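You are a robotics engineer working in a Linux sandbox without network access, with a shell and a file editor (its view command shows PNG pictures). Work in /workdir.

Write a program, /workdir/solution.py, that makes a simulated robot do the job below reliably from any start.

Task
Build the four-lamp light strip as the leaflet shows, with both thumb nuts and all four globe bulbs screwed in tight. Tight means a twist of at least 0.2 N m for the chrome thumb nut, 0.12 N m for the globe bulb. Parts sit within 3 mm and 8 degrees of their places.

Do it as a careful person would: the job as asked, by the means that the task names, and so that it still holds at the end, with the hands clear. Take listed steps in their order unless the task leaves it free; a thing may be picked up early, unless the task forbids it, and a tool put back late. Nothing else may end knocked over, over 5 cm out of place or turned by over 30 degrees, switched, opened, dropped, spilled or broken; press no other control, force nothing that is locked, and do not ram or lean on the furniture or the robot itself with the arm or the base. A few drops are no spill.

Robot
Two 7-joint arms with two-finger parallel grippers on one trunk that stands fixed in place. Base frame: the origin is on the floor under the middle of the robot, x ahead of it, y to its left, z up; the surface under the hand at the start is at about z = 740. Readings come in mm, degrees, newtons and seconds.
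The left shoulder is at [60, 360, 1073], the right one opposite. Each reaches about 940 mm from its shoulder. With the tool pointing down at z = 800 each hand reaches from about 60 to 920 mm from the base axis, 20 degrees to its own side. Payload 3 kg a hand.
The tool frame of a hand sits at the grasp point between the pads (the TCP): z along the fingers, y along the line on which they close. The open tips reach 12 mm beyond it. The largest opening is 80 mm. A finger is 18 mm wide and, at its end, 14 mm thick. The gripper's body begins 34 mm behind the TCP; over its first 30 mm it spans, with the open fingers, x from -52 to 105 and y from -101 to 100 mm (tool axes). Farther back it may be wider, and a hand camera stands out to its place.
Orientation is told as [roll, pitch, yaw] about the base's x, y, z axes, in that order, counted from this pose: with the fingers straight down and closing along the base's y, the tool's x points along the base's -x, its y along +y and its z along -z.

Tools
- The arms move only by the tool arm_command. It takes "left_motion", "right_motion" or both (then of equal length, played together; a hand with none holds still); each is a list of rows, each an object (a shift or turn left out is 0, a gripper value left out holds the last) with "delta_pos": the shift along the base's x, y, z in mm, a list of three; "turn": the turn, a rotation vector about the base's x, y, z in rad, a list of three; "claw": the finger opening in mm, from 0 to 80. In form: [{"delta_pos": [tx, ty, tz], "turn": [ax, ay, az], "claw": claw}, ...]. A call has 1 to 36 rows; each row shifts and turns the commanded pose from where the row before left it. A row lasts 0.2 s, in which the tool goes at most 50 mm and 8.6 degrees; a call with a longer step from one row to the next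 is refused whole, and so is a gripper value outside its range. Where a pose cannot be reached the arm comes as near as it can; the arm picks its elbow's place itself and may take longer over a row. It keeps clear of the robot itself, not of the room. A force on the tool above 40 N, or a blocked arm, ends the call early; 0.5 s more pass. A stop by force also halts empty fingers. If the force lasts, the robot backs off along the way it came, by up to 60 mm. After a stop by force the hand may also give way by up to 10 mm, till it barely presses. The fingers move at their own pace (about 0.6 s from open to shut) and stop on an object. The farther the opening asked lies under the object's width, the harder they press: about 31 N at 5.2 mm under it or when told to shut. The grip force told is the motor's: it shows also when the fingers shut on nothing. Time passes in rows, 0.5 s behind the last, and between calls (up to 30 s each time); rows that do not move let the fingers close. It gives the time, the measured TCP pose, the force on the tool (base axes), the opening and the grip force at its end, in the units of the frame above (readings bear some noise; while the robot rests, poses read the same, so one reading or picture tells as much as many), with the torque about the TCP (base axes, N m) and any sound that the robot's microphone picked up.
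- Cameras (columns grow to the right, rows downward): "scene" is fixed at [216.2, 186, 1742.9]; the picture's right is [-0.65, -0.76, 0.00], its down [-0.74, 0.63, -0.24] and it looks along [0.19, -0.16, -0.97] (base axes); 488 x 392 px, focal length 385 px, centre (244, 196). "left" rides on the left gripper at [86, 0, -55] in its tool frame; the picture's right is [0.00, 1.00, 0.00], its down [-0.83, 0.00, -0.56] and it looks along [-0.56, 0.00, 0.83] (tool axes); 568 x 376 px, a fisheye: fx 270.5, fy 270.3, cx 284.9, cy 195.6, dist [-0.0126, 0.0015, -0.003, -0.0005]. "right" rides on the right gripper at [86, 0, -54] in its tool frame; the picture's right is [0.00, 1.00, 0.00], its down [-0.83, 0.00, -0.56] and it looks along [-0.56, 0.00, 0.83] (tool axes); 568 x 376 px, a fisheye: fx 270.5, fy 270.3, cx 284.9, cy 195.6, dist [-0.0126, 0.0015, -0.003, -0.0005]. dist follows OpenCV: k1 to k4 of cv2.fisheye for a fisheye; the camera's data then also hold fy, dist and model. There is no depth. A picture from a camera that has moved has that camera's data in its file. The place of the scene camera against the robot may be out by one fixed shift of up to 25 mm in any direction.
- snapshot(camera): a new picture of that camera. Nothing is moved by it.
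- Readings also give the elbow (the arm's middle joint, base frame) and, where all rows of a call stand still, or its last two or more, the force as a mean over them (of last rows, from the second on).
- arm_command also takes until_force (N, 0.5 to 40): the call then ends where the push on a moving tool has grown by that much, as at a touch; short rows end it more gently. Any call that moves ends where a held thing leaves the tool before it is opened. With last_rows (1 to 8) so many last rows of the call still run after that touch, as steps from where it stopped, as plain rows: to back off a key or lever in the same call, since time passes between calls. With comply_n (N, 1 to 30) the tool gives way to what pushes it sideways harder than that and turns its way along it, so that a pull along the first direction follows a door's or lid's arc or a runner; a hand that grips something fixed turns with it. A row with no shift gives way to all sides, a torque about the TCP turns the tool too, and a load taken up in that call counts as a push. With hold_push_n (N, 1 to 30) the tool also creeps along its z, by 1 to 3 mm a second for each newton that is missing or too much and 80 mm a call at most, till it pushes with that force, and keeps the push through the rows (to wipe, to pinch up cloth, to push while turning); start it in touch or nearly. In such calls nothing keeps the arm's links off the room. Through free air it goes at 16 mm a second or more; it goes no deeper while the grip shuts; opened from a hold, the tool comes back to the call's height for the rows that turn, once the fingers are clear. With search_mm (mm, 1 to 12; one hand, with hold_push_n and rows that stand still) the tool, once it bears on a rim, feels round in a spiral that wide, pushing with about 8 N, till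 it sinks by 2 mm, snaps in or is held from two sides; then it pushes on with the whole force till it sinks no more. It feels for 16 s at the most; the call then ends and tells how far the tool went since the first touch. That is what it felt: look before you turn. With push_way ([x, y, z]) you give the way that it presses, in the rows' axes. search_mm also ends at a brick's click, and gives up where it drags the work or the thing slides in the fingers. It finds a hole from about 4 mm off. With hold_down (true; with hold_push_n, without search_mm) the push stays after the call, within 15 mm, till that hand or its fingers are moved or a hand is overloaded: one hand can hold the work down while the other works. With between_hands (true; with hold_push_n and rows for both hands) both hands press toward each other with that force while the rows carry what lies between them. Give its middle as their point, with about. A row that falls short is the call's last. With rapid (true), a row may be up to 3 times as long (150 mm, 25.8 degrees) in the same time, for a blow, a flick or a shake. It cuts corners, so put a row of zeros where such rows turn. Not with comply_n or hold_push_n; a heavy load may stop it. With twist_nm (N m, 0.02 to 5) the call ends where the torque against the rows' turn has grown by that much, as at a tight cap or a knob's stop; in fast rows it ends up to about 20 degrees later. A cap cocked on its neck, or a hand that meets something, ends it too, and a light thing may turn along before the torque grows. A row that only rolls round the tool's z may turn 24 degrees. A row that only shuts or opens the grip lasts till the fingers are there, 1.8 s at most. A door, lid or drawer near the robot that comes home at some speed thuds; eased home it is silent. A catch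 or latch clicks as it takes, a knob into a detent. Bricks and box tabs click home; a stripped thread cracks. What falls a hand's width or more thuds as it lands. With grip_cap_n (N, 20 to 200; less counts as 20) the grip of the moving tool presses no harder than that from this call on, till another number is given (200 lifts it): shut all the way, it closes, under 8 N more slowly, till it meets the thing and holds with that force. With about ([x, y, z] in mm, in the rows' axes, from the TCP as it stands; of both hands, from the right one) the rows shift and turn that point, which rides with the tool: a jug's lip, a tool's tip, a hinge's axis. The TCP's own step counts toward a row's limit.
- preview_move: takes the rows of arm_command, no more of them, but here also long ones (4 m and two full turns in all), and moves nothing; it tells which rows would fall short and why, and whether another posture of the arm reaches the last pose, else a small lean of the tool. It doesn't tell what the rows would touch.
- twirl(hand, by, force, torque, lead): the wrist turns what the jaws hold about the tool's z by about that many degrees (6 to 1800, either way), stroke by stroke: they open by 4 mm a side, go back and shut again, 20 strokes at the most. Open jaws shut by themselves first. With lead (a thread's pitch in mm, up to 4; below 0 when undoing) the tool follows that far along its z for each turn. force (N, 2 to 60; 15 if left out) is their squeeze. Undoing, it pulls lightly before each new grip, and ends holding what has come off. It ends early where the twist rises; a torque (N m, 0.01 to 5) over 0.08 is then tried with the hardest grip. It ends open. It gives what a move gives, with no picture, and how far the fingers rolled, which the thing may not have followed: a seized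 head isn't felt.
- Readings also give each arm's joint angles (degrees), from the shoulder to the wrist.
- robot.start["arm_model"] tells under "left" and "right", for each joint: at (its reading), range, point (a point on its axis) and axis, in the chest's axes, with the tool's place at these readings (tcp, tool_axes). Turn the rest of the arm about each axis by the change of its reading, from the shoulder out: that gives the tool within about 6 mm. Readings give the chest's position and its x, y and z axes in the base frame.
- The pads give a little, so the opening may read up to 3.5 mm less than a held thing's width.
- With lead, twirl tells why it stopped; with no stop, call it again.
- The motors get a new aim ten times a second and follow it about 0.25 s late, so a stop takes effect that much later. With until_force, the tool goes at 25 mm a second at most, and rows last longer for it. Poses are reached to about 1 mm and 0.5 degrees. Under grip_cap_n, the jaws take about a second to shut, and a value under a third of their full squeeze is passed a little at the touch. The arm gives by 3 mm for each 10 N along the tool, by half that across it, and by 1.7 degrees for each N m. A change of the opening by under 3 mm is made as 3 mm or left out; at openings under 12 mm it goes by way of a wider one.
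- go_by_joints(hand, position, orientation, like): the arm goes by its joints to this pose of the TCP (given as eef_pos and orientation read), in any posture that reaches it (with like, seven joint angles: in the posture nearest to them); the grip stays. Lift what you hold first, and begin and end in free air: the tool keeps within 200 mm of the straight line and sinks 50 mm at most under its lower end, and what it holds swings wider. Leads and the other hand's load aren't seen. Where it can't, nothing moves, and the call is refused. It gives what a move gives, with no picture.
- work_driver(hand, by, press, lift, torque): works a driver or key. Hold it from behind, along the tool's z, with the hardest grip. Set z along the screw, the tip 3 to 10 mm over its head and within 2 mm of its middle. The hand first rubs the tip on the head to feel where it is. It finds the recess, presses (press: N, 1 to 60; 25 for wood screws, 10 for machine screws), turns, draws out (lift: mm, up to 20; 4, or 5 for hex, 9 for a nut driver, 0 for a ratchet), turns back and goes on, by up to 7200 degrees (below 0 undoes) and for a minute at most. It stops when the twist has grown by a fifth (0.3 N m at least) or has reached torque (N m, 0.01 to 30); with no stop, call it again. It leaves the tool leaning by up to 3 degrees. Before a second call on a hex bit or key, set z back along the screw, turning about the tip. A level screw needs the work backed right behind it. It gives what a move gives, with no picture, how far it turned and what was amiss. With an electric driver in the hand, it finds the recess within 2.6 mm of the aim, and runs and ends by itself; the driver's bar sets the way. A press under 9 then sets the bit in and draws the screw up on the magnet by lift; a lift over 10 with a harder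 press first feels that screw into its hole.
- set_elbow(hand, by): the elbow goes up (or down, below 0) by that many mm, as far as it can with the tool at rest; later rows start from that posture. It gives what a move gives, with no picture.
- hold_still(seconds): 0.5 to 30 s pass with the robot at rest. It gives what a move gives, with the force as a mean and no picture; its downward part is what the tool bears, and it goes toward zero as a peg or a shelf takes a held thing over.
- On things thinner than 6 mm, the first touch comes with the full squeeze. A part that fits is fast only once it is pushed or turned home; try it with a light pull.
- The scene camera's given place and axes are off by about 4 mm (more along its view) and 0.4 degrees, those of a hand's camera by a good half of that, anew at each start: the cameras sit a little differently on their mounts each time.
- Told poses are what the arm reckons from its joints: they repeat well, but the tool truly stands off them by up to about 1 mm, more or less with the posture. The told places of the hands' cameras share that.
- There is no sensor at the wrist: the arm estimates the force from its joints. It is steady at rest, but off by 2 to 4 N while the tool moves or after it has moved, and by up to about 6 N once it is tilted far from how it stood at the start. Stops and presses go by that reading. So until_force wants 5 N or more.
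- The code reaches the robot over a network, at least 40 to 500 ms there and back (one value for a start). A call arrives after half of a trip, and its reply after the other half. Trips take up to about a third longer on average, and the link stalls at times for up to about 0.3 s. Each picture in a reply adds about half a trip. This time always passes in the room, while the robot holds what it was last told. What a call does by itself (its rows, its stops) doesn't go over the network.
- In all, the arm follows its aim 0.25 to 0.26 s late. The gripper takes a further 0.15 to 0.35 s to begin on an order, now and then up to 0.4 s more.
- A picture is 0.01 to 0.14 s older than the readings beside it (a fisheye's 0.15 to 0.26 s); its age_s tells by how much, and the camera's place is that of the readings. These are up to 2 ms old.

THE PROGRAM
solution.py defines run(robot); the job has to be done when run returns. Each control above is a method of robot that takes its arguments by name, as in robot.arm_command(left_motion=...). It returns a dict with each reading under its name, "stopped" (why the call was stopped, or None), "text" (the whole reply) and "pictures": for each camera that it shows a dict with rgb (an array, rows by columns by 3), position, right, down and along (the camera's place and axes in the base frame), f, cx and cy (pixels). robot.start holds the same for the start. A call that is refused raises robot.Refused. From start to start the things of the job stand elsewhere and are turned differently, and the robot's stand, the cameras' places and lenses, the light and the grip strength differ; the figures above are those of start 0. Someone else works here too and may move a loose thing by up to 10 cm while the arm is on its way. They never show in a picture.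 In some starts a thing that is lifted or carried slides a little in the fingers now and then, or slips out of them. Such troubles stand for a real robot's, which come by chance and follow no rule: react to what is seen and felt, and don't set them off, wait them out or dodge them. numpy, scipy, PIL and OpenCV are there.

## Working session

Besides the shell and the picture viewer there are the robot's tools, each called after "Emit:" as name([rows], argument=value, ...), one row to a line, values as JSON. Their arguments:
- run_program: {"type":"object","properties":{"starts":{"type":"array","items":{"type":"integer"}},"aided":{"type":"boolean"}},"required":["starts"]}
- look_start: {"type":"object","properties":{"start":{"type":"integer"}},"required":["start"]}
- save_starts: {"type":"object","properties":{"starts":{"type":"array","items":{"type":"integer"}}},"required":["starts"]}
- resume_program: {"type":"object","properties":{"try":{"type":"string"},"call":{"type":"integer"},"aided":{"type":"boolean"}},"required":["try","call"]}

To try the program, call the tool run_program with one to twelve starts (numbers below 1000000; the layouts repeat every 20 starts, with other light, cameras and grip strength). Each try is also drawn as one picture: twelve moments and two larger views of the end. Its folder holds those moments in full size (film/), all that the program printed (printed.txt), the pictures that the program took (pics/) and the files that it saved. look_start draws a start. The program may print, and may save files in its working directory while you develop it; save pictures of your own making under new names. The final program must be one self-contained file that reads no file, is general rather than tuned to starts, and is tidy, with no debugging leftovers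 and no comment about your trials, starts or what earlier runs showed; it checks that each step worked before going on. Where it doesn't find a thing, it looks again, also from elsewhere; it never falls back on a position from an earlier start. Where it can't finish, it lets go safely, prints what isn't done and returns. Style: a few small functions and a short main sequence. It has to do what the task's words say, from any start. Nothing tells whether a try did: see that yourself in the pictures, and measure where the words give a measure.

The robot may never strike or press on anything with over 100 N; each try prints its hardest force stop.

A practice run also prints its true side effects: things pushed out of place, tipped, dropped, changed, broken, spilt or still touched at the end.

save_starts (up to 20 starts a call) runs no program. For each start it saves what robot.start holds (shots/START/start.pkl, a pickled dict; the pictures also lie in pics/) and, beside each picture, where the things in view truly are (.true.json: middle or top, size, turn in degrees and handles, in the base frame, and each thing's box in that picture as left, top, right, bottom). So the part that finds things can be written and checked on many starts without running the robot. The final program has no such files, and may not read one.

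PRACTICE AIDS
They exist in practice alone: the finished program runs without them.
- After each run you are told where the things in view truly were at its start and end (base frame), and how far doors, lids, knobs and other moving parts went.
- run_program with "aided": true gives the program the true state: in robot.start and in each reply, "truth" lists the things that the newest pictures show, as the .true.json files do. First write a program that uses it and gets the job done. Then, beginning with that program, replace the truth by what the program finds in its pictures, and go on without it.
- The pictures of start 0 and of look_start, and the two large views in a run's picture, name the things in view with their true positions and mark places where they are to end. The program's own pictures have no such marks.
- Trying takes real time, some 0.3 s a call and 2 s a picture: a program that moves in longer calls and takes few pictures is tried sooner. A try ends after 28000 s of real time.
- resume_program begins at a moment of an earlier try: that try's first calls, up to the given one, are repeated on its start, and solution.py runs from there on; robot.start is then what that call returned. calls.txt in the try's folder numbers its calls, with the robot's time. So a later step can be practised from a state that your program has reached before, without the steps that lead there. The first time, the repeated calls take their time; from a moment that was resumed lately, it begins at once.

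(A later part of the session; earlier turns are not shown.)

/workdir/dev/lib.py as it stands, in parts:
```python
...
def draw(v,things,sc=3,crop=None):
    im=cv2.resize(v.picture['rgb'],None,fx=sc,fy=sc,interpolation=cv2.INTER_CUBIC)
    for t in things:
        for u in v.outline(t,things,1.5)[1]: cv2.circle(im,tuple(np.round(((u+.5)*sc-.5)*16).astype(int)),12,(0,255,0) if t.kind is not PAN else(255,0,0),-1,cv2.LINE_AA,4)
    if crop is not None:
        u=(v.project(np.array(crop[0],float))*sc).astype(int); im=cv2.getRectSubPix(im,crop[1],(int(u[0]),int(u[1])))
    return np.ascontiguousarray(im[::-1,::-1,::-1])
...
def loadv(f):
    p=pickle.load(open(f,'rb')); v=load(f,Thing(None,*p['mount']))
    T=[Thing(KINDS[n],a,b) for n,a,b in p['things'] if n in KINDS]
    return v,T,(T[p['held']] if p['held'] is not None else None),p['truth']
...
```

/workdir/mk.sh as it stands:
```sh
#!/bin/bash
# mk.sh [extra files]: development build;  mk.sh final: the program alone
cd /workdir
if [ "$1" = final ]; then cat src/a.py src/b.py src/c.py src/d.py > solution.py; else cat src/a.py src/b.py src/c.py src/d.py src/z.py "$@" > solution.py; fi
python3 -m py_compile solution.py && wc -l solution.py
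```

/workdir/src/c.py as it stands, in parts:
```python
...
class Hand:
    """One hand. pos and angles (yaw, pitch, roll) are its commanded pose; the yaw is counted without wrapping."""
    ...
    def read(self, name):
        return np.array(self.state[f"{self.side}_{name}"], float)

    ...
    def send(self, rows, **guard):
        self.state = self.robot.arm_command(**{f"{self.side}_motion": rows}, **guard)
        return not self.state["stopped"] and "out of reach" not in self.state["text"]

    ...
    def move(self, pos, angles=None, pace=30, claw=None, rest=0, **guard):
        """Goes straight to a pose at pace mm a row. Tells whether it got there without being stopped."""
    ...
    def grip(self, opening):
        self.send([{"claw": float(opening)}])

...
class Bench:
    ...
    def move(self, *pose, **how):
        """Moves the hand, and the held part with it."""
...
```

```bash
cd /workdir && awk '$1>=1040 && $1<=1135' runs/039_start6/log.txt | cut -c1-260; echo; awk '$1>=1120' runs/039_start1/log.txt | grep -v -E "follow|look" | cut -c1-230
```

```text
1041.7   lower 770.5 False [485.3 154.9 773.1] F [-1.1  0.2  0.3] stopped in row 19 (left hand): the force on the tool changed by as much as was asked; the commanded pose now l
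1041.7   inserted True
1045.0 look 98 [484.8 155.3 827.4] [ -0.2   0.2 -44.4] cmd [484.84 155.14 828.1 ] [-44.04   0.1    0.  ]
1045.0   follow back pan [485.23  50.16 751.39] yaw 90.02 tilt 0.0
1045.0   measure True spacer [485.92 154.98 755.39] yaw -45.35 tilt 0.0 [0.77 0.82] TRUE [486.0, 155.0, 766.0] foot 756.0 yaw -156.0 tilt 0
1045.0 DONE spacer 105.0 real 156s
1045.0   joints [  3.   16.   20.6 142.3 -13.8  23.6  -8.8] 
1045.0   handiest 0 (array([573.22,  50.09, 767.39]), array([-90.04,   0.  ,   0.  ]), 76) 9.7
1049.7 look 99 [573.4  50.2 836.8] [ -0.2   0.2 -90.2] cmd [573.29  50.14 837.09] [-90.1    0.08  -0.08]
1049.7   follow back pan [485.38  50.14 751.39] yaw 89.97 tilt 0.0
1049.7   measure True cover [573.29  50.4  751.39] yaw 90.02 tilt 0.0 [0.69 0.71] TRUE [573.0, 50.0, 762.0] foot 752.0 yaw -90.0 tilt 0
1052.8 look 100 [573.2  50.5 796. ] [ -0.2   0.2 -90.1] cmd [573.29  50.4  796.29] [-90.1    0.08  -0.08]
1052.8   measure True cover [573.14  49.98 751.39] yaw 89.98 tilt 0.0 [0.68 0.5 ] TRUE [573.0, 50.0, 762.0] foot 752.0 yaw -90.0 tilt 0
1056.7   lower 767.4 True [573.1  50.3 767.5] F [-0.6  0.   1. ] 
1058.5   hold 58.0 [-0.47  0.   16.01]
1063.3 DROPPED ('cover', 0.0) share 0.5 tilt 0
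1069.0 look 101 [560.5 114.9 881.1] [ 0.  15.  -0.1] cmd [560.2  114.53 881.27] [-0.04 15.    0.  ]
1071.7 look 102 [559.4 -15.7 881.1] [ 0.  15.  -0.1] cmd [559.76 -15.71 881.27] [-0.04 15.    0.  ]
1076.1 look 103 [519.4   8.7 881.3] [ -0.1  14.9 -89.9] cmd [519.76   9.05 881.35] [-89.96  14.96  -0.04]
1076.1   search 23s [('0.69', 'cover [527.82  49.47 756.98] yaw 90.00 tilt 11.4 mid [529.88  49.47 767.22]'), ('0.40', 'cover [528.37 154.36 756.48] yaw 90.33 tilt 5.4'), ('0.30', 'cover [528.92  25.84 757.65] yaw 90.05 tilt 1.6')]
1076.1   search 5s [('0.70', 'cover [527.81  49.48 756.98] yaw 90.00 tilt 11.5 mid [529.88  49.48 767.22]'), ('0.39', 'cover [528.67 154.25 756.36] yaw 90.31 tilt 3.2')]
1076.1 FOUND AGAIN cover [527.81  49.48 756.98] yaw 90.00 tilt 11.5 mid [529.88  49.48 767.22] TRUE [530.0, 49.0, 769.0] foot 752.0 yaw -90.0 tilt 13
1076.1   joints [ 13.8  27.8  28.3 111.8 -29.   57.2 -30.5] 
1076.1   handiest 0 (array([530.99,  49.48, 772.66]), array([-179.99,    0.  ,    0.  ]), 72) 13.0
1108.9 look 104 [531.2  49.3 847.7] [  0.2   0.2 180. ] cmd [531.07  49.41 848.03] [-179.99    0.08    0.08]
1108.9   follow back pan [485.35  49.99 751.39] yaw 90.03 tilt 0.0
1108.9   measure True cover [527.72  49.6  756.98] yaw 90.06 tilt 11.5 mid [529.8   49.61 767.22] [0.56 1.  ] TRUE [530.0, 49.0, 769.0] foot 752.0 yaw -90.0 tilt 13
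1112.0 look 105 [530.8  49.  806.8] [  0.2   0.2 180. ] cmd [530.9   49.61 807.26] [-179.99    0.08    0.08]
1112.0   measure True cover [528.    49.42 756.98] yaw 90.04 tilt 11.5 mid [530.07  49.42 767.22] [0.5  0.79] TRUE [530.0, 49.0, 769.0] foot 752.0 yaw -90.0 tilt 13
1115.2   lower 772.7 False [530.9  49.1 793.7] F [-0.6 -0.2  0.5] stopped in row 7 (left hand): the force on the tool changed by as much as was asked; the commanded pose now li
1124.3 look 106 [560.2 114.1 881.4] [-0.1 15.1  0. ] cmd [560.08 114.29 881.39] [ 0.   15.04 -0.04]
1126.9 look 107 [559.1 -15.5 880.7] [-0.1 15.1  0. ] cmd [559.64 -15.55 881.11] [ 0.   15.04 -0.04]
1131.4 look 108 [520.8   9.4 881.3] [ -0.1  15.1 -90. ] cmd [520.32   9.41 881.35] [-90.    15.04  -0.04]
1131.4   search 22s [('0.69', 'cover [527.82  49.57 756.96] yaw 90.00 tilt 11.8 mid [529.95  49.57 767.19]'), ('0.28', 'cover [529.67 110.33 755.98] yaw 90.51 tilt 2.2'), ('0.25', 'cover [529.59  25.47 754.88] yaw 90.41 tilt 1.6')]
1131.4   search 4s [('0.69', 'cover [527.8   49.56 756.95] yaw 90.00 tilt 11.8 mid [529.94  49.56 767.18]'), ('0.27', 'cover [530.15 105.8  750.33] yaw 89.79 tilt 7.6')]
1131.4 FOUND AGAIN cover [527.82  49.57 756.96] yaw 90.00 tilt 11.8 mid [529.95  49.57 767.19] TRUE [530.0, 49.0, 769.0] foot 752.0 yaw -90.0 tilt 13
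1131.4   joints [ 12.6  28.2  29.6 111.6 -29.8  57.7 -30.2] 
1131.4   handiest 1 (array([531.08,  53.57, 772.62]), array([-179.96,    0.  ,    0.  ]), 72) -6.5

1123.0   lower 765.7 True [397.2  14.2 766.4] F [-0.8 -0.6 -1.2] 
1124.5   hold 23.4 [ 0.25  0.   15.73]
1130.3 DROPPED ('thumb nut', -105.0) share 0.0 tilt 20
1142.9   search 9s [('0.52', 'thumb nut [351.52   1.46 758.94] yaw -1.56 tilt 7.4'), ('0.37', 'thumb nut [398.8   82.08 740.65] yaw -0.14 tilt 3.7'), ('0.24', 'thumb nut [ 484.92 -109.08  783.  ] yaw -51.47 tilt 91.5 mid [ 481.04 
1142.9   search 5s [('0.58', 'thumb nut [353.06   2.69 771.56] yaw 79.73 tilt 160.4 mid [351.84  -0.12 762.95]')]
1142.9 FOUND AGAIN thumb nut [353.06   2.69 771.56] yaw 79.73 tilt 160.4 mid [351.84  -0.12 762.95] TRUE [352.0, 2.0, 761.0] foot 752.0 yaw -51.0 tilt 180
1142.9   joints [-10.8  37.2  66.  122.9 -47.9  65.3  -5.9] 
1142.9   handiest 2 (array([347.38,  -0.33, 766.63]), array([66.46,  0.  ,  0.  ]), 39) -1.8
1167.7   measure False thumb nut [352.79   2.8  771.56] yaw 79.59 tilt 160.4 mid [351.56  -0.01 762.95] [0.21 1.  ] TRUE [352.0, 2.0, 761.0] foot 752.0 yaw -51.0 tilt 180
1182.0   search 9s [('0.46', 'thumb nut [352.21   1.36 758.11] yaw 0.58 tilt 2.1'), ('0.19', 'thumb nut [ 220.27 -133.59  743.93] yaw -151.16 tilt 91.0 mid [ 223.62 -125.09  743.77]'), ('0.18', 'thumb nut [302.89  54.65 759.15] ya
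1182.0   search 5s [('0.56', 'thumb nut [352.44   1.31 768.26] yaw 80.58 tilt 166.0 mid [352.13  -0.89 759.39]')]
1182.0 FOUND AGAIN thumb nut [352.44   1.31 768.26] yaw 80.58 tilt 166.0 mid [352.13  -0.89 759.39] TRUE [352.0, 2.0, 761.0] foot 752.0 yaw -51.0 tilt 180
1182.0   joints [ 41.   16.3  13.8 126.4 -16.2  51.4 -23.6] 
1182.0   handiest 3 (array([351.94,  -2.3 , 763.4 ]), array([-97.87,   0.  ,   0.  ]), 39) 2.8
1200.2   measure True thumb nut [352.45   1.09 768.26] yaw 80.61 tilt 166.0 mid [352.15  -1.1  759.39] [0.55 1.  ] TRUE [352.0, 2.0, 761.0] foot 752.0 yaw -51.0 tilt 180
1203.5   measure True thumb nut [352.83   1.51 768.26] yaw 76.44 tilt 166.0 mid [352.36  -0.66 759.39] [0.36 1.  ] TRUE [352.0, 2.0, 761.0] foot 752.0 yaw -51.0 tilt 180
1208.3   lower 763.4 True [352.3  -2.4 764.3] F [ 0.5 -0.1  0.8] 
1209.7   hold 24.8 [ 4.04 -0.   -3.97]
1209.7   spot [430.   520.   738.67] [15. 72.  0.]
1226.1   tilted [435.06 521.35 807.15] [15. 72.  0.] [ -4.7  49.9 -17.5  97.2   3.  106.5 -12.4] elbow [ 348.9  408.9 1216.1]
1229.1   lower 777.1 True [435.7 521.7 777.5] F [-1.7 -0.9 -0.8] 
1245.9   search 13s [('0.28', 'thumb nut [443.84 520.4  741.17] yaw -3.75 tilt 2.0'), ('0.09', 'thumb nut [534.63 657.7  797.03] yaw -113.48 tilt 89.2 mid [530.13 649.75 797.16]'), ('0.04', 'thumb nut [532.97 387.17 773.91] yaw 16
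1245.9   search 5s [('0.32', 'thumb nut [440.08 517.81 750.06] yaw 119.75 tilt 167.8 mid [440.86 516.04 741.13]')]
1278.3   search 26s [('0.35', 'thumb nut [438.99 519.8  741.63] yaw 0.33 tilt 4.0'), ('0.17', 'thumb nut [254.78 532.28 805.48] yaw 85.24 tilt 88.3 mid [255.36 541.4  805.75]'), ('0.13', 'thumb nut [263.78 484.44 802.32] yaw 177.8
1278.3   search 5s [('0.38', 'thumb nut [438.51 519.23 738.28] yaw -40.12 tilt 9.5')]
1278.3 FOUND AGAIN thumb nut [439.75 518.36 738.67] yaw -40.12 tilt 0.0 TRUE [437.0, 518.0, 752.0] foot 735.0 yaw 104.0 tilt 90
1278.3 SET ASIDE
1318.6   joints [  3.4  15.4  30.2 119.8 -10.6  47.2  40. ] UNWOUND
1318.6   handiest 12 (array([439.75, 518.36, 753.67]), array([0., 0., 0.]), 43) 23.3
1325.8   measure True thumb nut [445.82 519.13 738.67] yaw -40.31 tilt 0.0 [0.3 1. ] TRUE [437.0, 518.0, 752.0] foot 735.0 yaw 104.0 tilt 90
1329.1   measure True thumb nut [448.75 519.28 738.67] yaw -40.31 tilt 0.0 [0.33 1.  ] TRUE [437.0, 518.0, 752.0] foot 735.0 yaw 104.0 tilt 90
1333.5   lower 753.7 True [449.5 519.2 754.3] F [-1.  -0.3 -0.1] 
1335.2   hold 22.5 [ 0.65 -0.   15.63]
1335.2   handiest 15 (array([485.06, -56.44, 799.3 ]), array([-5.01, -0.  ,  0.  ]), 36) 7.2
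1347.8   grasp [ 0.67  0.01 15.47] axis [  0.01   0.01 -57.3 ] thumb nut [486.16 -57.78 806.83] yaw -45.21 tilt 0.2 [0.23 0.6 ] TRUE [473.0, -56.0, 819.0] foot 803.0 yaw 88.0 tilt 90
1347.8   seat thumb nut [485.14 -55.71 783.67] yaw 89.87 tilt 0.0
1352.7   lower 796.6 True [486.5 -56.1 797. ] F [ 1.2 -1.8 -2.1] 
1352.7   inserted True
1352.7 DONE thumb nut -105.0 real 313s
1356.6   joints [ 24.8  27.9  19.7 117.  -15.   37.7  49.5] 
1356.6   handiest 12 (array([397.41,  84.6 , 765.67]), array([0., 0., 0.]), 43) 26.6
1360.7   measure True thumb nut [397.26  84.   750.67] yaw 0.21 tilt 0.0 [0.64 1.  ] TRUE [397.0, 85.0, 761.0] foot 752.0 yaw -90.0 tilt 0
1364.1   measure True thumb nut [397.    84.   750.67] yaw 0.21 tilt 0.0 [0.54 1.  ] TRUE [397.0, 85.0, 761.0] foot 752.0 yaw -90.0 tilt 0
1368.5   lower 765.7 True [397.3  83.8 766. ] F [ 1.  -1.3 -2.5] 
1370.2   hold 24.4 [ 0.35 -0.   15.33]
1376.3 DROPPED ('thumb nut', 105.0) share 0.0 tilt 10
1388.0   search 9s [('0.64', 'thumb nut [390.55  83.67 749.59] yaw -0.85 tilt 3.5'), ('0.24', 'thumb nut [474.45 -54.69 788.07] yaw -57.85 tilt 94.3 mid [470.31 -46.57 787.38]'), ('0.20', 'thumb nut [302.78  53.14 755.48] yaw 179.
1388.0   search 6s [('0.63', 'thumb nut [390.44  83.63 749.66] yaw -0.62 tilt 3.9')]
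1388.0 FOUND AGAIN thumb nut [390.82  84.15 750.67] yaw -0.85 tilt 0.0 TRUE [391.0, 85.0, 761.0] foot 752.0 yaw -90.0 tilt 0
1388.0   joints [ 14.3  10.8  31.5 136.4 -21.7  47.5 -27.5] 
1388.0   handiest 12 (array([390.82,  84.15, 765.67]), array([0., 0., 0.]), 43) 32.1
1409.5   measure True thumb nut [390.78  84.09 750.67] yaw -0.82 tilt 0.0 [0.63 1.  ] TRUE [391.0, 85.0, 761.0] foot 752.0 yaw -90.0 tilt 0
1412.8   measure True thumb nut [390.76  84.22 750.67] yaw -0.82 tilt 0.0 [0.55 1.  ] TRUE [391.0, 85.0, 761.0] foot 752.0 yaw -90.0 tilt 0
1417.2   lower 765.7 True [390.9  83.8 766.6] F [-1.  -1.1  0.3] 
1418.7   hold 24.1 [ 0.09 -0.   16.13]
1418.7   handiest 18 (array([485.51, 153.95, 799.8 ]), array([ 0.49, -0.2 ,  0.  ]), 36) 7.4
1424.0   grasp [ 0.11  0.03 16.18] axis [ -0.19   0.   -57.3 ] thumb nut [485.62 153.79 806.92] yaw -0.02 tilt 0.2 [0.28 0.7 ] TRUE [485.0, 154.0, 818.0] foot 808.0 yaw -90.0 tilt 0
1424.0   seat thumb nut [485.41 154.27 783.67] yaw 89.82 tilt 0.0
1429.1   lower 797.3 False [485.4 154.3 799.8] F [-0.9 -2.  -0.8] stopped in row 9 (left hand): the force on the tool changed by as much as was asked; the commanded pose now li
1429.1   inserted True
1429.1 DONE thumb nut 105.0 real 85s
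1432.9   joints [  2.1  11.5  22.4 143.   -9.8  26.4  33.4] 
1435.3   sight lampholder [485.6   -3.49 754.67] yaw -0.55 tilt 0.0 TRUE [485.0, -3.0, 779.0] foot 756.0 yaw -91.0 tilt 0
1435.3   handiest 14 (array([397.23, -55.29, 770.67]), array([30.,  0.,  0.]), 52) 9.3
1440.2   measure True sleeve [397.21 -55.72 750.67] yaw -0.56 tilt 0.0 [0.7 1. ] TRUE [397.0, -55.0, 764.0] foot 752.0 yaw -90.0 tilt 0
1443.6   measure True sleeve [397.24 -55.77 750.67] yaw -0.56 tilt 0.0 [0.67 1.  ] TRUE [397.0, -55.0, 764.0] foot 752.0 yaw -90.0 tilt 0
1448.0   lower 770.7 True [397.2 -56.8 770.7] F [-0.5 -0.9 -2.8] 
1450.0   hold 32.1 [-0.56 -0.   20.03]
1450.0   handiest 19 (array([485.24,  -4.39, 797.7 ]), array([45.4, -0.2, -0. ]), 45) 8.1
1455.5   grasp [-0.53  0.19 19.5 ] axis [ -0.19   0.03 -57.3 ] sleeve [485.91  -3.86 816.8 ] yaw 14.94 tilt 0.1 [0.67 0.74] TRUE [486.0, -3.0, 829.0] foot 818.0 yaw -74.0 tilt 0
1455.5   seat sleeve [485.58  -3.51 777.67] yaw 89.86 tilt 0.0
1461.7   lower 794.7 False [485.1  -5.1 797.8] F [-0.3  0.1 -2.2] stopped in row 14 (left hand): the force on the tool changed by as much as was asked; the commanded pose now l
1461.7   inserted True
1465.6   measure True sleeve [485.55  -4.53 777.67] yaw 14.96 tilt 0.0 [0.64 0.82] TRUE [485.0, -4.0, 791.0] foot 779.0 yaw -74.0 tilt 0
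1465.6 DONE sleeve -52.5 real 39s
1465.6   joints [ 25.6  22.3  14.6 125.2 -10.4  33.4  93.4] 
1470.6   sight lampholder [485.78 101.55 754.67] yaw 89.37 tilt 0.0 TRUE [485.0, 102.0, 779.0] foot 756.0 yaw -90.0 tilt 0
1470.6   handiest 7 (array([397.74, 221.71, 770.67]), array([-75.,   0.,   0.]), 52) 4.9
1476.7   measure True sleeve [397.99 221.04 750.67] yaw 0.29 tilt 0.0 [0.77 1.  ] TRUE [397.0, 222.0, 764.0] foot 752.0 yaw -90.0 tilt 0
1480.0   measure True sleeve [398.06 221.21 750.67] yaw 0.29 tilt 0.0 [0.72 1.  ] TRUE [397.0, 222.0, 764.0] foot 752.0 yaw -90.0 tilt 0
1484.5   lower 770.7 True [398.5 221.  770.7] F [-0.2  1.2 -3.4] 
1485.9   hold 32.1 [ 0.28 -0.   20.03]
1492.3 DROPPED ('sleeve', 52.5) share 0.15 tilt 20
1505.7   search 5s [('0.28', 'sleeve [391.61 235.34 748.51] yaw 172.14 tilt 91.7 mid [403.24 236.02 748.18]'), ('0.25', 'sleeve [391.38 253.66 762.85] yaw -0.38 tilt 87.8 mid [403.01 253.99 763.29]'), ('0.18', 'sleeve [416.27 245.
1505.7   search 3s [('0.24', 'sleeve [414.15 235.89 763.61] yaw 179.95 tilt 74.7 mid [402.91 235.97 766.68]'), ('0.24', 'sleeve [411.27 235.97 745.28] yaw -165.98 tilt 89.4 mid [399.65 235.15 745.39]')]
1528.7   search 8s [('0.50', 'sleeve [402.4  249.87 763.49] yaw -75.92 tilt 89.1 mid [403.6  238.29 763.67]'), ('0.26', 'sleeve [479.73  17.59 789.58] yaw 106.45 tilt 93.5 mid [482.02   6.19 788.88]'), ('0.21', 'sleeve [397.64 247
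1528.7   search 3s [('0.32', 'sleeve [401.97 232.02 744.04] yaw 1.01 tilt 10.5 mid [402.71 234.   755.5 ]')]
1528.7 FOUND AGAIN sleeve [402.4  249.87 763.49] yaw -75.92 tilt 89.1 mid [403.6  238.29 763.67] TRUE [403.0, 239.0, 768.0] foot 745.0 yaw -174.0 tilt 90
1528.7   joints [ -23.3  -50.2   67.5  167.7   62.8   41.  -191.9] 
1549.6   sight lampholder [485.76 101.35 754.67] yaw 89.30 tilt 0.0 TRUE [485.0, 102.0, 779.0] foot 756.0 yaw -90.0 tilt 0
1549.6 IN THE WAY bulb [419.83 294.97 750.67] yaw 0.80 tilt 0.0
1549.6   handiest 13 (array([419.83, 294.97, 800.67]), array([15.,  0.,  0.]), 68) 15.1
1555.3   measure True bulb [419.67 294.15 750.67] yaw 0.72 tilt 0.0 [0.91 1.  ] TRUE [419.0, 295.0, 789.0] foot 752.0 yaw -90.0 tilt 0
1558.6   measure True bulb [419.56 294.16 750.67] yaw 0.72 tilt 0.0 [0.81 1.  ] TRUE [419.0, 295.0, 789.0] foot 752.0 yaw -90.0 tilt 0
1564.4   lower 800.7 True [419.3 294.2 800.8] F [ 0.4 -1.8 -2. ] 
1566.5   hold 49.4 [-0.25  0.17 50.13]
1566.5   spot [430.   500.   738.67] [ 0. 57.  0.]
1574.0   tilted [440.51 499.96 793.17] [ 0. 57.  0.] [-132.3  -77.9  112.6  109.1   38.9  100.2  -51.1] elbow [ 329.   177.9 1108.1]
1575.7   lower 763.2 False [440.9 499.8 789.7] F [-1.2 -0.6 -3.1] stopped in row 4 (left hand): the force on the tool changed by as much as was asked; the commanded pose now li
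1592.0   search 12s [('0.88', 'bulb [455.75 499.85 714.84] yaw 0.88 tilt 7.1'), ('0.63', 'bulb [511.35 500.73 770.35] yaw 3.34 tilt 97.5 mid [474.3  499.31 765.46]'), ('0.60', 'bulb [459.82 449.41 770.46] yaw -94.74 tilt 97.7 mid 
1592.0   search 3s [('0.89', 'bulb [477.87 499.07 716.44] yaw 179.28 tilt 18.6 mid [465.95 498.88 751.89]')]
1618.3   inspected bulb [462.   498.66 713.77] yaw 0.00 tilt 0.0 [0. 0. 1.] TRUE [460.0, 499.0, 777.0] foot 738.0 yaw -76.0 tilt 177
1618.3 FOUND AGAIN bulb [462.   498.66 713.77] yaw 0.00 tilt 0.0 TRUE [460.0, 499.0, 777.0] foot 738.0 yaw -76.0 tilt 177
1618.3 SET ASIDE
1628.1   joints [  2.4  15.4  31.3 120.1 -10.6  47.2  39.9] UNWOUND
1631.8   sight lampholder [486.06 101.39 754.67] yaw 89.35 tilt 0.0 TRUE [485.0, 102.0, 779.0] foot 756.0 yaw -90.0 tilt 0
1631.8   handiest 9 (array([403.52, 239.06, 763.67]), array([-84.07,   0.  ,   0.  ]), 48) 2.9
1638.8   measure True sleeve [402.78 248.43 763.49] yaw -75.94 tilt 89.1 mid [403.98 236.84 763.67] [0.48 1.  ] TRUE [403.0, 239.0, 768.0] foot 745.0 yaw -174.0 tilt 90
1642.3   measure True sleeve [402.97 247.18 763.49] yaw -76.16 tilt 89.1 mid [404.13 235.59 763.67] [0.41 1.  ] TRUE [403.0, 239.0, 768.0] foot 745.0 yaw -174.0 tilt 90
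1647.6   lower 763.7 True [404.1 235.3 764.3] F [-0.7  2.   1.1] 
1649.5   hold 31.4 [12.02 -0.    0.77]
1649.5 FAILED there is no room to put a sleeve down
```

```bash
cd /workdir && cat > dev/e_grip.py <<'E'

def run(robot):
    h = Hand(robot, 'left'); rng = np.random.default_rng(0); home = h.pos.copy()
    def go(rows, **k):
        h.send(rows, **k); t = h.state['stopped']
        return (t[t.find(' at ') + 4:][:5] if t else '-')
    V = {'plain': lambda: go([{'claw': 0.}]),
         'two': lambda: go([{'claw': 26.5}]) + go([{'claw': 0.}]),
         'near': lambda: go([{'claw': 21.}]) + go([{'claw': 0.}]),
         'rows': lambda: go([{'claw': float(c)} for c in (30, 26, 23, 20, 17, 0)]),
         'cap': lambda: go([{'claw': 0.}], grip_cap_n=60)}
    for name, f in V.items():
        out = []
        for i in range(10):
            t0 = h.state['time_s']; r = f(); out.append('%s(%.0fN %.1fs)' % (r, h.read('finger_force'), h.state['time_s'] - t0))
            h.grip(41)
            h.pos = h.read('eef_pos'); y = h.pos[1]
            h.move(h.pos + [0, 0, 5], pace=5); h.move([home[0] + rng.uniform(-.5, .5), y + rng.uniform(-1, 1), home[2] + rng.uniform(-.6, .6)], pace=3, rest=1)
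        print(name, ' '.join(out))
E
./mk.sh dev/e_grip.py
```

```text
1182 solution.py
```

Emit:
resume_program(try="039_start2", call=239, aided=true)

```text
start 2: the program ran to its end; ended at 838 s after 220 calls; force stops 2, the hardest at 58 N; side effects: none; picture: runs/040_start2/film.png
truly, at the start (base frame, mm): porcelain lampholder middle [333.0, 220.0, 775.0], turned -90.0 degrees; brass lamp sleeve middle [397.0, 222.0, 764.0], turned -90.0 degrees; porcelain lampholder middle [333.0, 155.0, 775.0], turned -90.0 degrees; brass lamp sleeve middle [397.0, 155.0, 764.0], turned -90.0 degrees; porcelain lampholder middle [333.0, -55.0, 775.0], turned -90.0 degrees; brass lamp sleeve middle [397.0, -55.0, 764.0], turned -90.0 degrees; porcelain lampholder middle [333.0, -120.0, 775.0], turned -90.0 degrees; brass lamp sleeve middle [397.0, -122.0, 764.0], turned -90.0 degrees; black spacer middle [333.0, 85.0, 762.0], turned -90.0 degrees; black spacer middle [333.0, 15.0, 762.0], turned -90.0 degrees; chrome lamp cover middle [573.0, 50.0, 762.0], turned -90.0 degrees; chrome thumb nut middle [397.0, 85.0, 761.0], turned -90.0 degrees; chrome thumb nut middle [397.0, 15.0, 761.0], turned -90.0 degrees; globe bulb middle [335.0, 295.0, 789.0], turned -90.0 degrees; globe bulb middle [419.0, 295.0, 789.0], turned -90.0 degrees; globe bulb middle [335.0, -195.0, 789.0], turned -90.0 degrees
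truly, at the end (base frame, mm): porcelain lampholder middle [333.0, 220.0, 775.0], turned -90.0 degrees; brass lamp sleeve middle [397.0, 222.0, 764.0], turned -90.0 degrees; porcelain lampholder middle [486.0, 102.0, 779.0], turned 180.0 degrees; brass lamp sleeve middle [341.0, 159.0, 764.0], turned -91.0 degrees; porcelain lampholder middle [485.0, -3.0, 779.0], turned -90.0 degrees; brass lamp sleeve middle [397.0, -55.0, 764.0], turned -90.0 degrees; porcelain lampholder middle [420.0, 510.0, 763.0], turned -75.0 degrees; brass lamp sleeve middle [397.0, -122.0, 764.0], turned -90.0 degrees; black spacer middle [333.0, 85.0, 762.0], turned -90.0 degrees; black spacer middle [333.0, 15.0, 762.0], turned -90.0 degrees; chrome lamp cover middle [573.0, 50.0, 762.0], turned -90.0 degrees; chrome thumb nut middle [397.0, 85.0, 761.0], turned -90.0 degrees; chrome thumb nut middle [397.0, 15.0, 761.0], turned -90.0 degrees; globe bulb middle [335.0, 295.0, 789.0], turned -90.0 degrees; globe bulb middle [419.0, 295.0, 789.0], turned -90.0 degrees; globe bulb middle [335.0, -195.0, 789.0], turned -90.0 degrees
0   reply [420.8 502.2 779.3] 22.3 stopped in row 1 (left hand): the force on the tool passed its limit at 58 N (the readings are from after the stop); the commanded pose is now the measured one
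0   reply [420.6 503.1 779.1] 22.3 stopped in row 1 (left hand): the force on the tool passed its limit at 44 N (the readings are from after the stop); the commanded pose is now the measured one
plain 58 N (36N 1.1s) -(37N 1.7s) -(37N 1.3s) -(37N 1.5s) -(37N 1.3s) -(37N 1.4s) -(37N 1.4s) -(37N 1.3s) -(37N 1.3s) 44 N (37N 1.1s)
two --(37N 2.1s) --(37N 2.6s) --(37N 2.6s) --(37N 2.4s) --(37N 2.4s) --(37N 2.6s) --(37N 2.5s) --(36N 2.6s) --(36N 2.3s) --(37N 2.5s)
near --(37N 2.6s) --(37N 2.3s) --(37N 2.7s) --(37N 2.3s) --(37N 2.3s) --(36N 2.5s) --(37N 2.5s) --(37N 2.7s) --(38N 2.8s) --(37N 2.3s)
rows -(37N 2.3s) -(37N 2.5s) -(37N 2.8s) -(37N 2.3s) -(37N 2.2s) -(37N 2.3s) -(37N 2.3s) -(37N 2.5s) -(38N 2.6s) -(37N 2.5s)
cap -(37N 1.2s) -(37N 1.7s) -(36N 1.2s) -(37N 1.1s) -(37N 1.3s) -(37N 1.2s) -(37N 1.3s) -(37N 1.2s) -(37N 1.3s) -(37N 1.4s)
```

```bash
cd /workdir && cat > dev/e_grip.py <<'E'

def run(robot):
    h = Hand(robot, 'left'); rng = np.random.default_rng(1); home = h.pos.copy()
    def go(rows, **k):
        h.send(rows, **k); t = h.state['stopped']
        return (t[t.find(' at ') + 4:][:5] if t else '-')
    V = {'two': lambda: go([{'claw': 27.}, {'claw': 0.}]),
         'plain': lambda: go([{'claw': 0.}]),
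         'cap': lambda: go([{'claw': 0.}], grip_cap_n=60)}
    for name, f in V.items():
        out = []
        for i in range(40):
            t0 = h.state['time_s']; out.append(f())
            h.grip(41)
            h.pos = h.read('eef_pos'); y = h.pos[1]
            h.move(h.pos + [0, 0, 5], pace=5); h.move([home[0] + rng.uniform(-.3, .3), y + rng.uniform(-.4, .4), home[2] + rng.uniform(-.6, .6)], pace=3, rest=1)
        print(name, ' '.join(out))
E
./mk.sh dev/e_grip.py
```

```text
1180 solution.py
```

Emit:
resume_program(try="039_start2", call=239, aided=true)

```text
start 2: the program ran to its end; ended at 1142 s after 480 calls; force stops 7, the hardest at 40 N; side effects: none; picture: runs/041_start2/film.png
truly, at the start (base frame, mm): porcelain lampholder middle [333.0, 220.0, 775.0], turned -90.0 degrees; brass lamp sleeve middle [397.0, 222.0, 764.0], turned -90.0 degrees; porcelain lampholder middle [333.0, 155.0, 775.0], turned -90.0 degrees; brass lamp sleeve middle [397.0, 155.0, 764.0], turned -90.0 degrees; porcelain lampholder middle [333.0, -55.0, 775.0], turned -90.0 degrees; brass lamp sleeve middle [397.0, -55.0, 764.0], turned -90.0 degrees; porcelain lampholder middle [333.0, -120.0, 775.0], turned -90.0 degrees; brass lamp sleeve middle [397.0, -122.0, 764.0], turned -90.0 degrees; black spacer middle [333.0, 85.0, 762.0], turned -90.0 degrees; black spacer middle [333.0, 15.0, 762.0], turned -90.0 degrees; chrome lamp cover middle [573.0, 50.0, 762.0], turned -90.0 degrees; chrome thumb nut middle [397.0, 85.0, 761.0], turned -90.0 degrees; chrome thumb nut middle [397.0, 15.0, 761.0], turned -90.0 degrees; globe bulb middle [335.0, 295.0, 789.0], turned -90.0 degrees; globe bulb middle [419.0, 295.0, 789.0], turned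 -90.0 degrees; globe bulb middle [335.0, -195.0, 789.0], turned -90.0 degrees
truly, at the end (base frame, mm): porcelain lampholder middle [333.0, 220.0, 775.0], turned -90.0 degrees; brass lamp sleeve middle [397.0, 222.0, 764.0], turned -90.0 degrees; porcelain lampholder middle [486.0, 102.0, 779.0], turned 180.0 degrees; brass lamp sleeve middle [341.0, 159.0, 764.0], turned -91.0 degrees; porcelain lampholder middle [485.0, -3.0, 779.0], turned -90.0 degrees; brass lamp sleeve middle [397.0, -55.0, 764.0], turned -90.0 degrees; porcelain lampholder middle [415.0, 501.0, 763.0], turned -75.0 degrees; brass lamp sleeve middle [397.0, -122.0, 764.0], turned -90.0 degrees; black spacer middle [333.0, 85.0, 762.0], turned -90.0 degrees; black spacer middle [333.0, 15.0, 762.0], turned -90.0 degrees; chrome lamp cover middle [573.0, 50.0, 762.0], turned -90.0 degrees; chrome thumb nut middle [397.0, 85.0, 761.0], turned -90.0 degrees; chrome thumb nut middle [397.0, 15.0, 761.0], turned -90.0 degrees; globe bulb middle [335.0, 295.0, 789.0], turned -90.0 degrees; globe bulb middle [419.0, 295.0, 789.0], turned -90.0 degrees; globe bulb middle [335.0, -195.0, 789.0], turned -90.0 degrees
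0   reply [421.4 502.7 779.2] 22.3 stopped in row 2 (left hand): the force on the tool passed its limit at 40 N (the readings are from after the stop); the commanded pose is now the measured one
0   reply [420.6 502.1 778.8] 22.3 stopped in row 2 (left hand): the force on the tool passed its limit at 40 N (the readings are from after the stop); the commanded pose is now the measured one
0   reply [420.1 502.9 779.1] 22.3 stopped in row 2 (left hand): the force on the tool passed its limit at 40 N (the readings are from after the stop); the commanded pose is now the measured one
two - - - 40 N  - - - - - - - - - 40 N  - - - - - - - - - - - - - - - - - - - 40 N  - - - - - -
0   reply [421.2 503.1 779.1] 22.3 stopped in row 1 (left hand): the force on the tool passed its limit at 40 N (the readings are from after the stop); the commanded pose is now the measured one
0   reply [420.7 504.5 779.1] 22.3 stopped in row 1 (left hand): the force on the tool passed its limit at 40 N (the readings are from after the stop); the commanded pose is now the measured one
plain - - - - - - - - - - - - - - - 40 N  - - - - - - - - - - - - - - - 40 N  - - - - - - - -
0   reply [421.3 503.2 778.8] 41.2 stopped in row 1 (left hand): the force on the tool passed its limit at 40 N (the readings are from after the stop); the commanded pose is now the measured one
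cap - - - - - - - - - - - - - - - - - - - - - - - 40 N  - - - - - - - - - - - - - - - -
```

```bash
cd /workdir && grep -n "look" runs/039_start1/log.txt | awk '$2>1130 && $2<1335 || $1 ~ /:1[123][0-9][0-9]/' | cut -c1-80 | head -30; cat dev/show.py
```

```text
376:1107.4 look 99 [484.6  49.1 827.1] [  0.    0.2 -90.1] cmd [485.46  49.14 82
382:1115.2 look 100 [397.4  14.5 834.1] [-0.2  0.  29.9] cmd [397.32  14.52 834.
385:1118.6 look 101 [397.1  14.3 792.9] [-0.2  0.  29.9] cmd [397.16  14.05 792.
390:1134.7 look 102 [435.2  78.3 881.2] [-0.2 15.1  0.1] cmd [435.15  78.45 880.
391:1138.0 look 103 [434.7 -51.8 880.7] [ 0.1 15.2  0.1] cmd [434.95 -51.59 880.
392:1142.9 look 104 [394.4 -26.6 880.4] [  0.1  15.1 -90.3] cmd [394.83 -26.51 8
398:1167.7 look 105 [346.4  -1.3 840.6] [ 0.  -0.2 66.5] cmd [346.4  -1.3 840.6]
401:1173.8 look 106 [410.7  64.6 880.7] [ 0.  15.1 -0.1] cmd [410.28  64.84 880.
402:1177.0 look 107 [409.6 -65.6 880.7] [-0.1 15.1 -0.1] cmd [409.84 -65.24 880.
403:1182.0 look 108 [369.9 -40.4 880.4] [  0.1  15.1 -89.9] cmd [369.96 -40.16 8
409:1200.2 look 109 [351.4  -3.3 836. ] [  0.1  -0.1 -97.8] cmd [351.72  -2.7  8
412:1203.5 look 110 [351.4  -2.4 795.1] [  0.1  -0.1 -97.8] cmd [351.96  -2.51 7
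419:1237.8 look 111 [470.1 565.5 881.4] [ 0.1 14.8  0.2] cmd [470.42 565.2  880.
420:1241.0 look 112 [470.9 435.1 880.9] [ 0.  15.2 -0.2] cmd [470.74 435.04 880.
421:1245.9 look 113 [430.7 459.2 880.7] [ -0.1  15.2 -90.1] cmd [430.66 459.68 8
424:1269.6 look 114 [526.  538.2 940.3] [  0.1  15.  -45. ] cmd [526.06 538.61 9
425:1274.5 look 115 [334.9 538.5 940.6] [   0.1   15.1 -135.1] cmd [335.07 538.7
426:1278.3 look 116 [390.  500.3 940.2] [   0.    14.8 -179.9] cmd [390.38 500.1
433:1325.8 look 117 [438.9 519.1 822.7] [ 0.1  0.  -0.1] cmd [438.9 519.1 822.7]
436:1329.1 look 118 [445.9 518.5 781. ] [ 0.1  0.  -0.1] cmd [445.82 519.13 780.
441:1347.8 look 119 [486.8 -57.8 822.3] [-0.2 -0.1 -5. ] cmd [486.8 -57.8 822.3]
450:1360.7 look 120 [397.4  84.5 834.5] [0.2 0.2 0.1] cmd [397.41  84.56 834.17]
453:1364.1 look 121 [397.3  84.4 793. ] [0.2 0.2 0.1] cmd [397.26  84.   792.95]
458:1379.9 look 122 [435.6 148.9 881.1] [ 0.  15.3  0.2] cmd [435.5  148.67 880.
459:1383.0 look 123 [434.9  18.1 881.3] [-0.2 15.1 -0.3] cmd [435.22  18.35 880.
460:1388.0 look 124 [395.1  43.1 881.3] [ -0.1  14.9 -90.1] cmd [395.3   43.35 8
exec(open('/workdir/dev/lib.py').read())
# show.py run x y z scale n1 n2 ...
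run=sys.argv[1]; c=np.array(sys.argv[2:5],float); sc=int(sys.argv[5]); ims=[]
for n in sys.argv[6:]:
    v,T,held,truth=loadv(f'runs/{run}/v{int(n):03d}.pkl')
    ims.append(np.vstack([draw(v,[],sc,(c,(400,400))),draw(v,T,sc,(c,(400,400)))]))
cv2.imwrite('m.png',np.hstack(ims))
```

```bash
cd /workdir && cat > dev/t34.py <<'E'
exec(open('/workdir/dev/lib.py').read())
rows=[]
for c,ns in (([352,2,761],(102,103,104,105,109,110)),([437,518,752],(111,112,113,116,117,118)),([391,85,761],(122,123,124,125,126,120))):
    rows.append(np.hstack([draw(loadv(f'runs/039_start1/v{n:03d}.pkl')[0],[],4,(c,(300,300))) for n in ns]))
cv2.imwrite('m.png',np.vstack(rows))
E
python3 dev/t34.py
```

```text
(no output)
```

View /workdir/m.png

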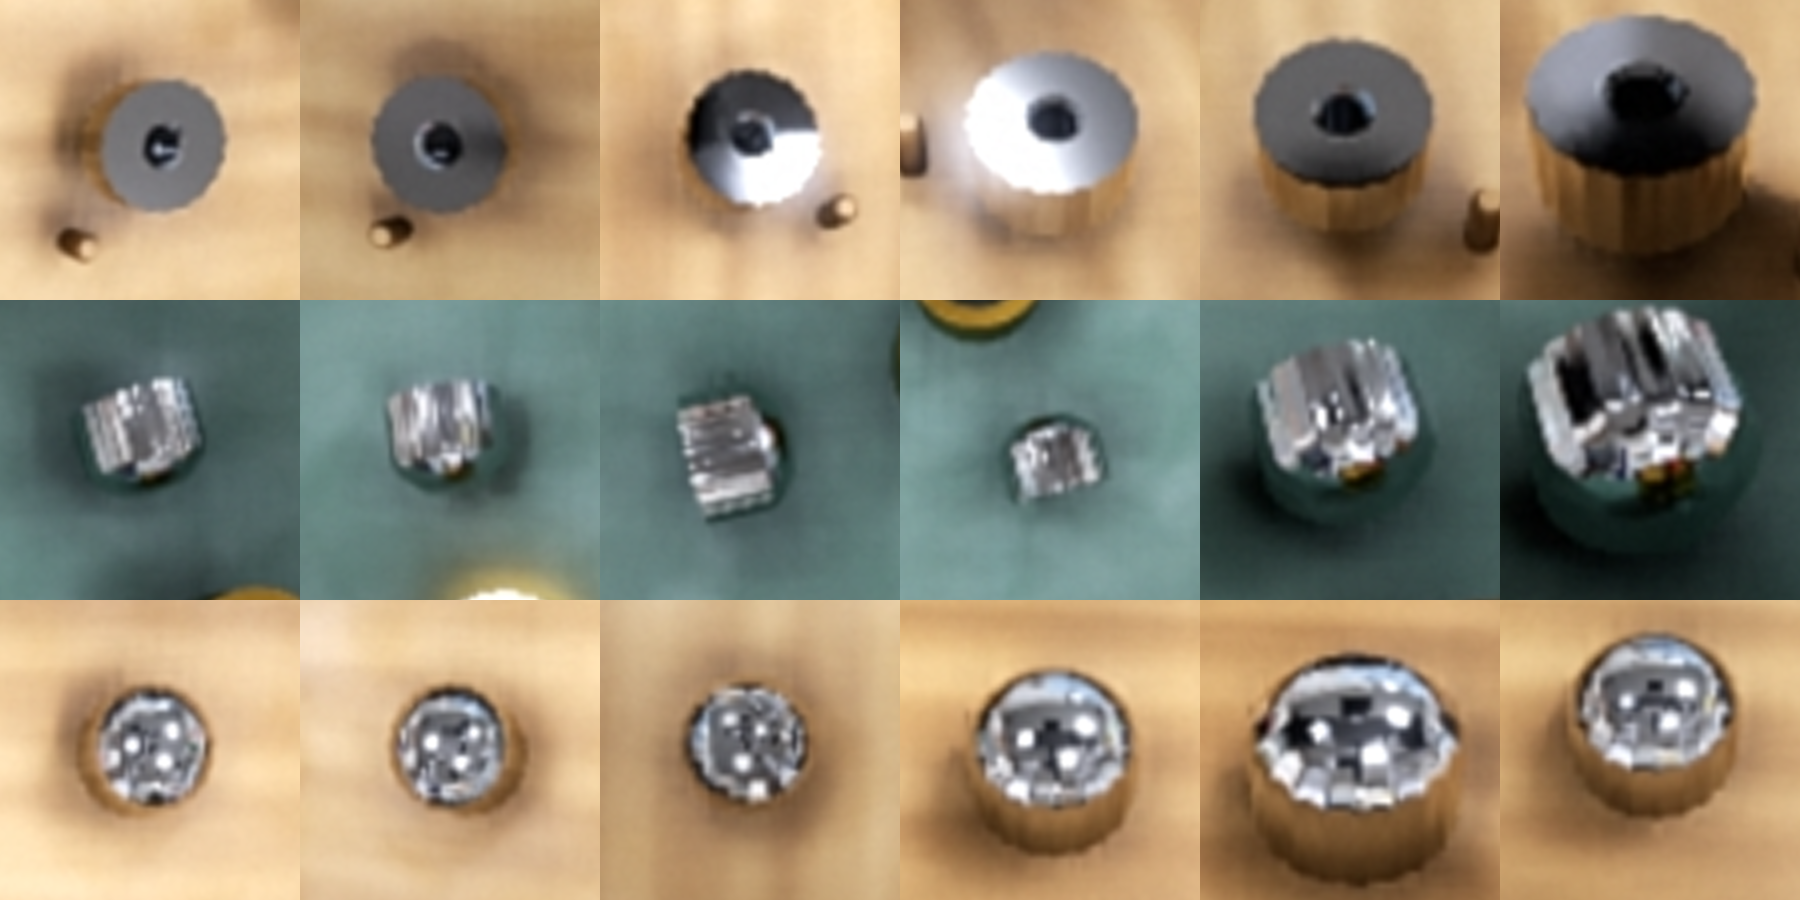

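```bash
cd /workdir && for f in runs/*/log.txt; do if grep -q "held thing left" $f; then d=$(dirname $f); grep -q DROPPED $f && t=D || t=' '; awk -v d="$d $t" '/held thing left/{s=$0; w=1} /hold /{if(!w) h=$0} /FOUND AGAIN/{if(w){print d, "|", substr(s,1,45), "|", substr($0,20,110); w=0}}' $f; fi; done; echo; for f in runs/*/log.txt; do grep -c "  hold " $f; done | paste -sd+ | bc
```

```text
runs/021_start4   |  511.3   reply [574.2  46.9 831.8] 44.3 stopp | cover [574.44  46.01 751.5 ] yaw 89.98 tilt 0.0 TRUE [575.0, 47.0, 762.0] foot 752.0 yaw -90.0 tilt 0
runs/022_start17   |  688.0   reply [397.1 -55.9 838.2] 0.0 stoppe | sleeve [359.33 -43.82 766.38] yaw 40.87 tilt 89.5 TRUE [370.0, -47.0, 768.0] foot 745.0 yaw -108.0 tilt 90
runs/025_start3 D |  398.8   reply [318.3 -53.7 845.8] 0.0 stoppe | lampholder [342.36 -65.5  751.42] yaw 64.24 tilt 0.0 TRUE [343.0, -65.0, 775.0] foot 752.0 yaw -26.0 tilt 0
runs/025_start3 D |  477.5   reply [332.1 219.  827.5] 0.0 stoppe | lampholder [332.98 220.1  751.42] yaw 89.70 tilt 0.0 TRUE [333.0, 220.0, 775.0] foot 752.0 yaw -90.0 tilt 0
runs/035_start23   |   94.2   reply [444.9 -16.8 830.2] 0.0 stoppe | lampholder [399.3  -23.65 764.3 ] yaw -134.93 tilt 92.1 mid [414.23  -6.7  763.46] 
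runs/035_start35   |  846.5   reply [ 396.5 -123.1  830.7] 0.0 sto | sleeve [ 397.61 -122.14  750.44] yaw -39.21 tilt 0.0 
runs/035_start35   | 1284.5   reply [335.1 293.9 851.9] 8.6 stoppe | bulb [335.7  290.13 750.92] yaw 0.00 tilt 0.0 
runs/038_start35   |  166.6   reply [332.8 220.2 829.3] 0.0 stoppe | lampholder [331.73 220.51 750.49] yaw 0.92 tilt 0.0 
runs/038_start35   |  725.6   reply [396.  -55.  828.3] 0.0 stoppe | sleeve [394.8  -55.33 750.49] yaw 20.48 tilt 0.0 
runs/038_start41   |  821.4   reply [397.8 222.8 839.3] 0.0 stoppe | sleeve [397.67 221.24 752.28] yaw 1.10 tilt 0.0 
bash: bc: command not found
```

```bash
cd /workdir && grep -h -H "FOUND AGAIN thumb" runs/*/log.txt | cut -c1-200; grep -l "FOUND AGAIN thumb" runs/*/log.txt
```

```text
runs/014_start1/log.txt: 302.2 FOUND AGAIN thumb nut [342.15  58.08 751.07] yaw 0.63 tilt 0.0 TRUE [342.0, 58.0, 761.0] foot 752.0 yaw -103.0 tilt 0
runs/014_start1/log.txt: 337.5 FOUND AGAIN thumb nut [342.36  57.61 751.07] yaw 0.19 tilt 0.0 TRUE [342.0, 58.0, 761.0] foot 752.0 yaw -103.0 tilt 0
runs/014_start1/log.txt: 372.0 FOUND AGAIN thumb nut [342.38  57.72 751.07] yaw 0.34 tilt 0.0 TRUE [342.0, 58.0, 761.0] foot 752.0 yaw -103.0 tilt 0
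runs/014_start1/log.txt: 407.0 FOUND AGAIN thumb nut [342.39  57.67 751.07] yaw -0.54 tilt 0.0 TRUE [342.0, 58.0, 761.0] foot 752.0 yaw -103.0 tilt 0
runs/014_start1/log.txt: 442.0 FOUND AGAIN thumb nut [342.28  57.58 751.07] yaw -0.01 tilt 0.0 TRUE [342.0, 58.0, 761.0] foot 752.0 yaw -103.0 tilt 0
runs/014_start1/log.txt: 477.4 FOUND AGAIN thumb nut [342.27  57.71 751.07] yaw -0.04 tilt 0.0 TRUE [342.0, 58.0, 761.0] foot 752.0 yaw -103.0 tilt 0
runs/014_start1/log.txt: 512.4 FOUND AGAIN thumb nut [342.39  57.58 751.07] yaw 0.51 tilt 0.0 TRUE [342.0, 58.0, 761.0] foot 752.0 yaw -103.0 tilt 0
runs/014_start1/log.txt: 548.1 FOUND AGAIN thumb nut [342.33  57.81 751.07] yaw 0.06 tilt 0.0 TRUE [342.0, 58.0, 761.0] foot 752.0 yaw -103.0 tilt 0
runs/014_start1/log.txt: 583.6 FOUND AGAIN thumb nut [342.21  57.6  751.07] yaw 0.32 tilt 0.0 TRUE [342.0, 58.0, 761.0] foot 752.0 yaw -103.0 tilt 0
runs/014_start1/log.txt: 619.2 FOUND AGAIN thumb nut [342.23  57.6  751.07] yaw 0.17 tilt 0.0 TRUE [342.0, 58.0, 761.0] foot 752.0 yaw -103.0 tilt 0
runs/014_start1/log.txt: 654.9 FOUND AGAIN thumb nut [342.38  57.67 751.07] yaw -1.07 tilt 0.0 TRUE [342.0, 58.0, 761.0] foot 752.0 yaw -103.0 tilt 0
runs/014_start1/log.txt: 690.3 FOUND AGAIN thumb nut [342.34  57.62 751.07] yaw -0.64 tilt 0.0 TRUE [342.0, 58.0, 761.0] foot 752.0 yaw -103.0 tilt 0
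runs/014_start3/log.txt: 255.2 FOUND AGAIN thumb nut [335.78 -66.69 750.71] yaw -0.47 tilt 0.0 TRUE [337.0, -65.0, 761.0] foot 752.0 yaw -89.0 tilt 0
runs/026_start2/log.txt: 566.5 FOUND AGAIN thumb nut [427.49 -15.88 750.94] yaw -178.61 tilt 0.0 TRUE [427.0, -16.0, 761.0] foot 752.0 yaw -84.0 tilt 0
runs/026_start2/log.txt: 641.8 FOUND AGAIN thumb nut [427.91 115.35 750.94] yaw 20.40 tilt 0.0 TRUE [427.0, 116.0, 761.0] foot 752.0 yaw -98.0 tilt 0
runs/039_start1/log.txt:1142.9 FOUND AGAIN thumb nut [353.06   2.69 771.56] yaw 79.73 tilt 160.4 mid [351.84  -0.12 762.95] TRUE [352.0, 2.0, 761.0] foot 752.0 yaw -51.0 tilt 180
runs/039_start1/log.txt:1182.0 FOUND AGAIN thumb nut [352.44   1.31 768.26] yaw 80.58 tilt 166.0 mid [352.13  -0.89 759.39] TRUE [352.0, 2.0, 761.0] foot 752.0 yaw -51.0 tilt 180
runs/039_start1/log.txt:1278.3 FOUND AGAIN thumb nut [439.75 518.36 738.67] yaw -40.12 tilt 0.0 TRUE [437.0, 518.0, 752.0] foot 735.0 yaw 104.0 tilt 90
runs/039_start1/log.txt:1388.0 FOUND AGAIN thumb nut [390.82  84.15 750.67] yaw -0.85 tilt 0.0 TRUE [391.0, 85.0, 761.0] foot 752.0 yaw -90.0 tilt 0
runs/014_start1/log.txt
runs/014_start3/log.txt
runs/026_start2/log.txt
runs/039_start1/log.txt
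```

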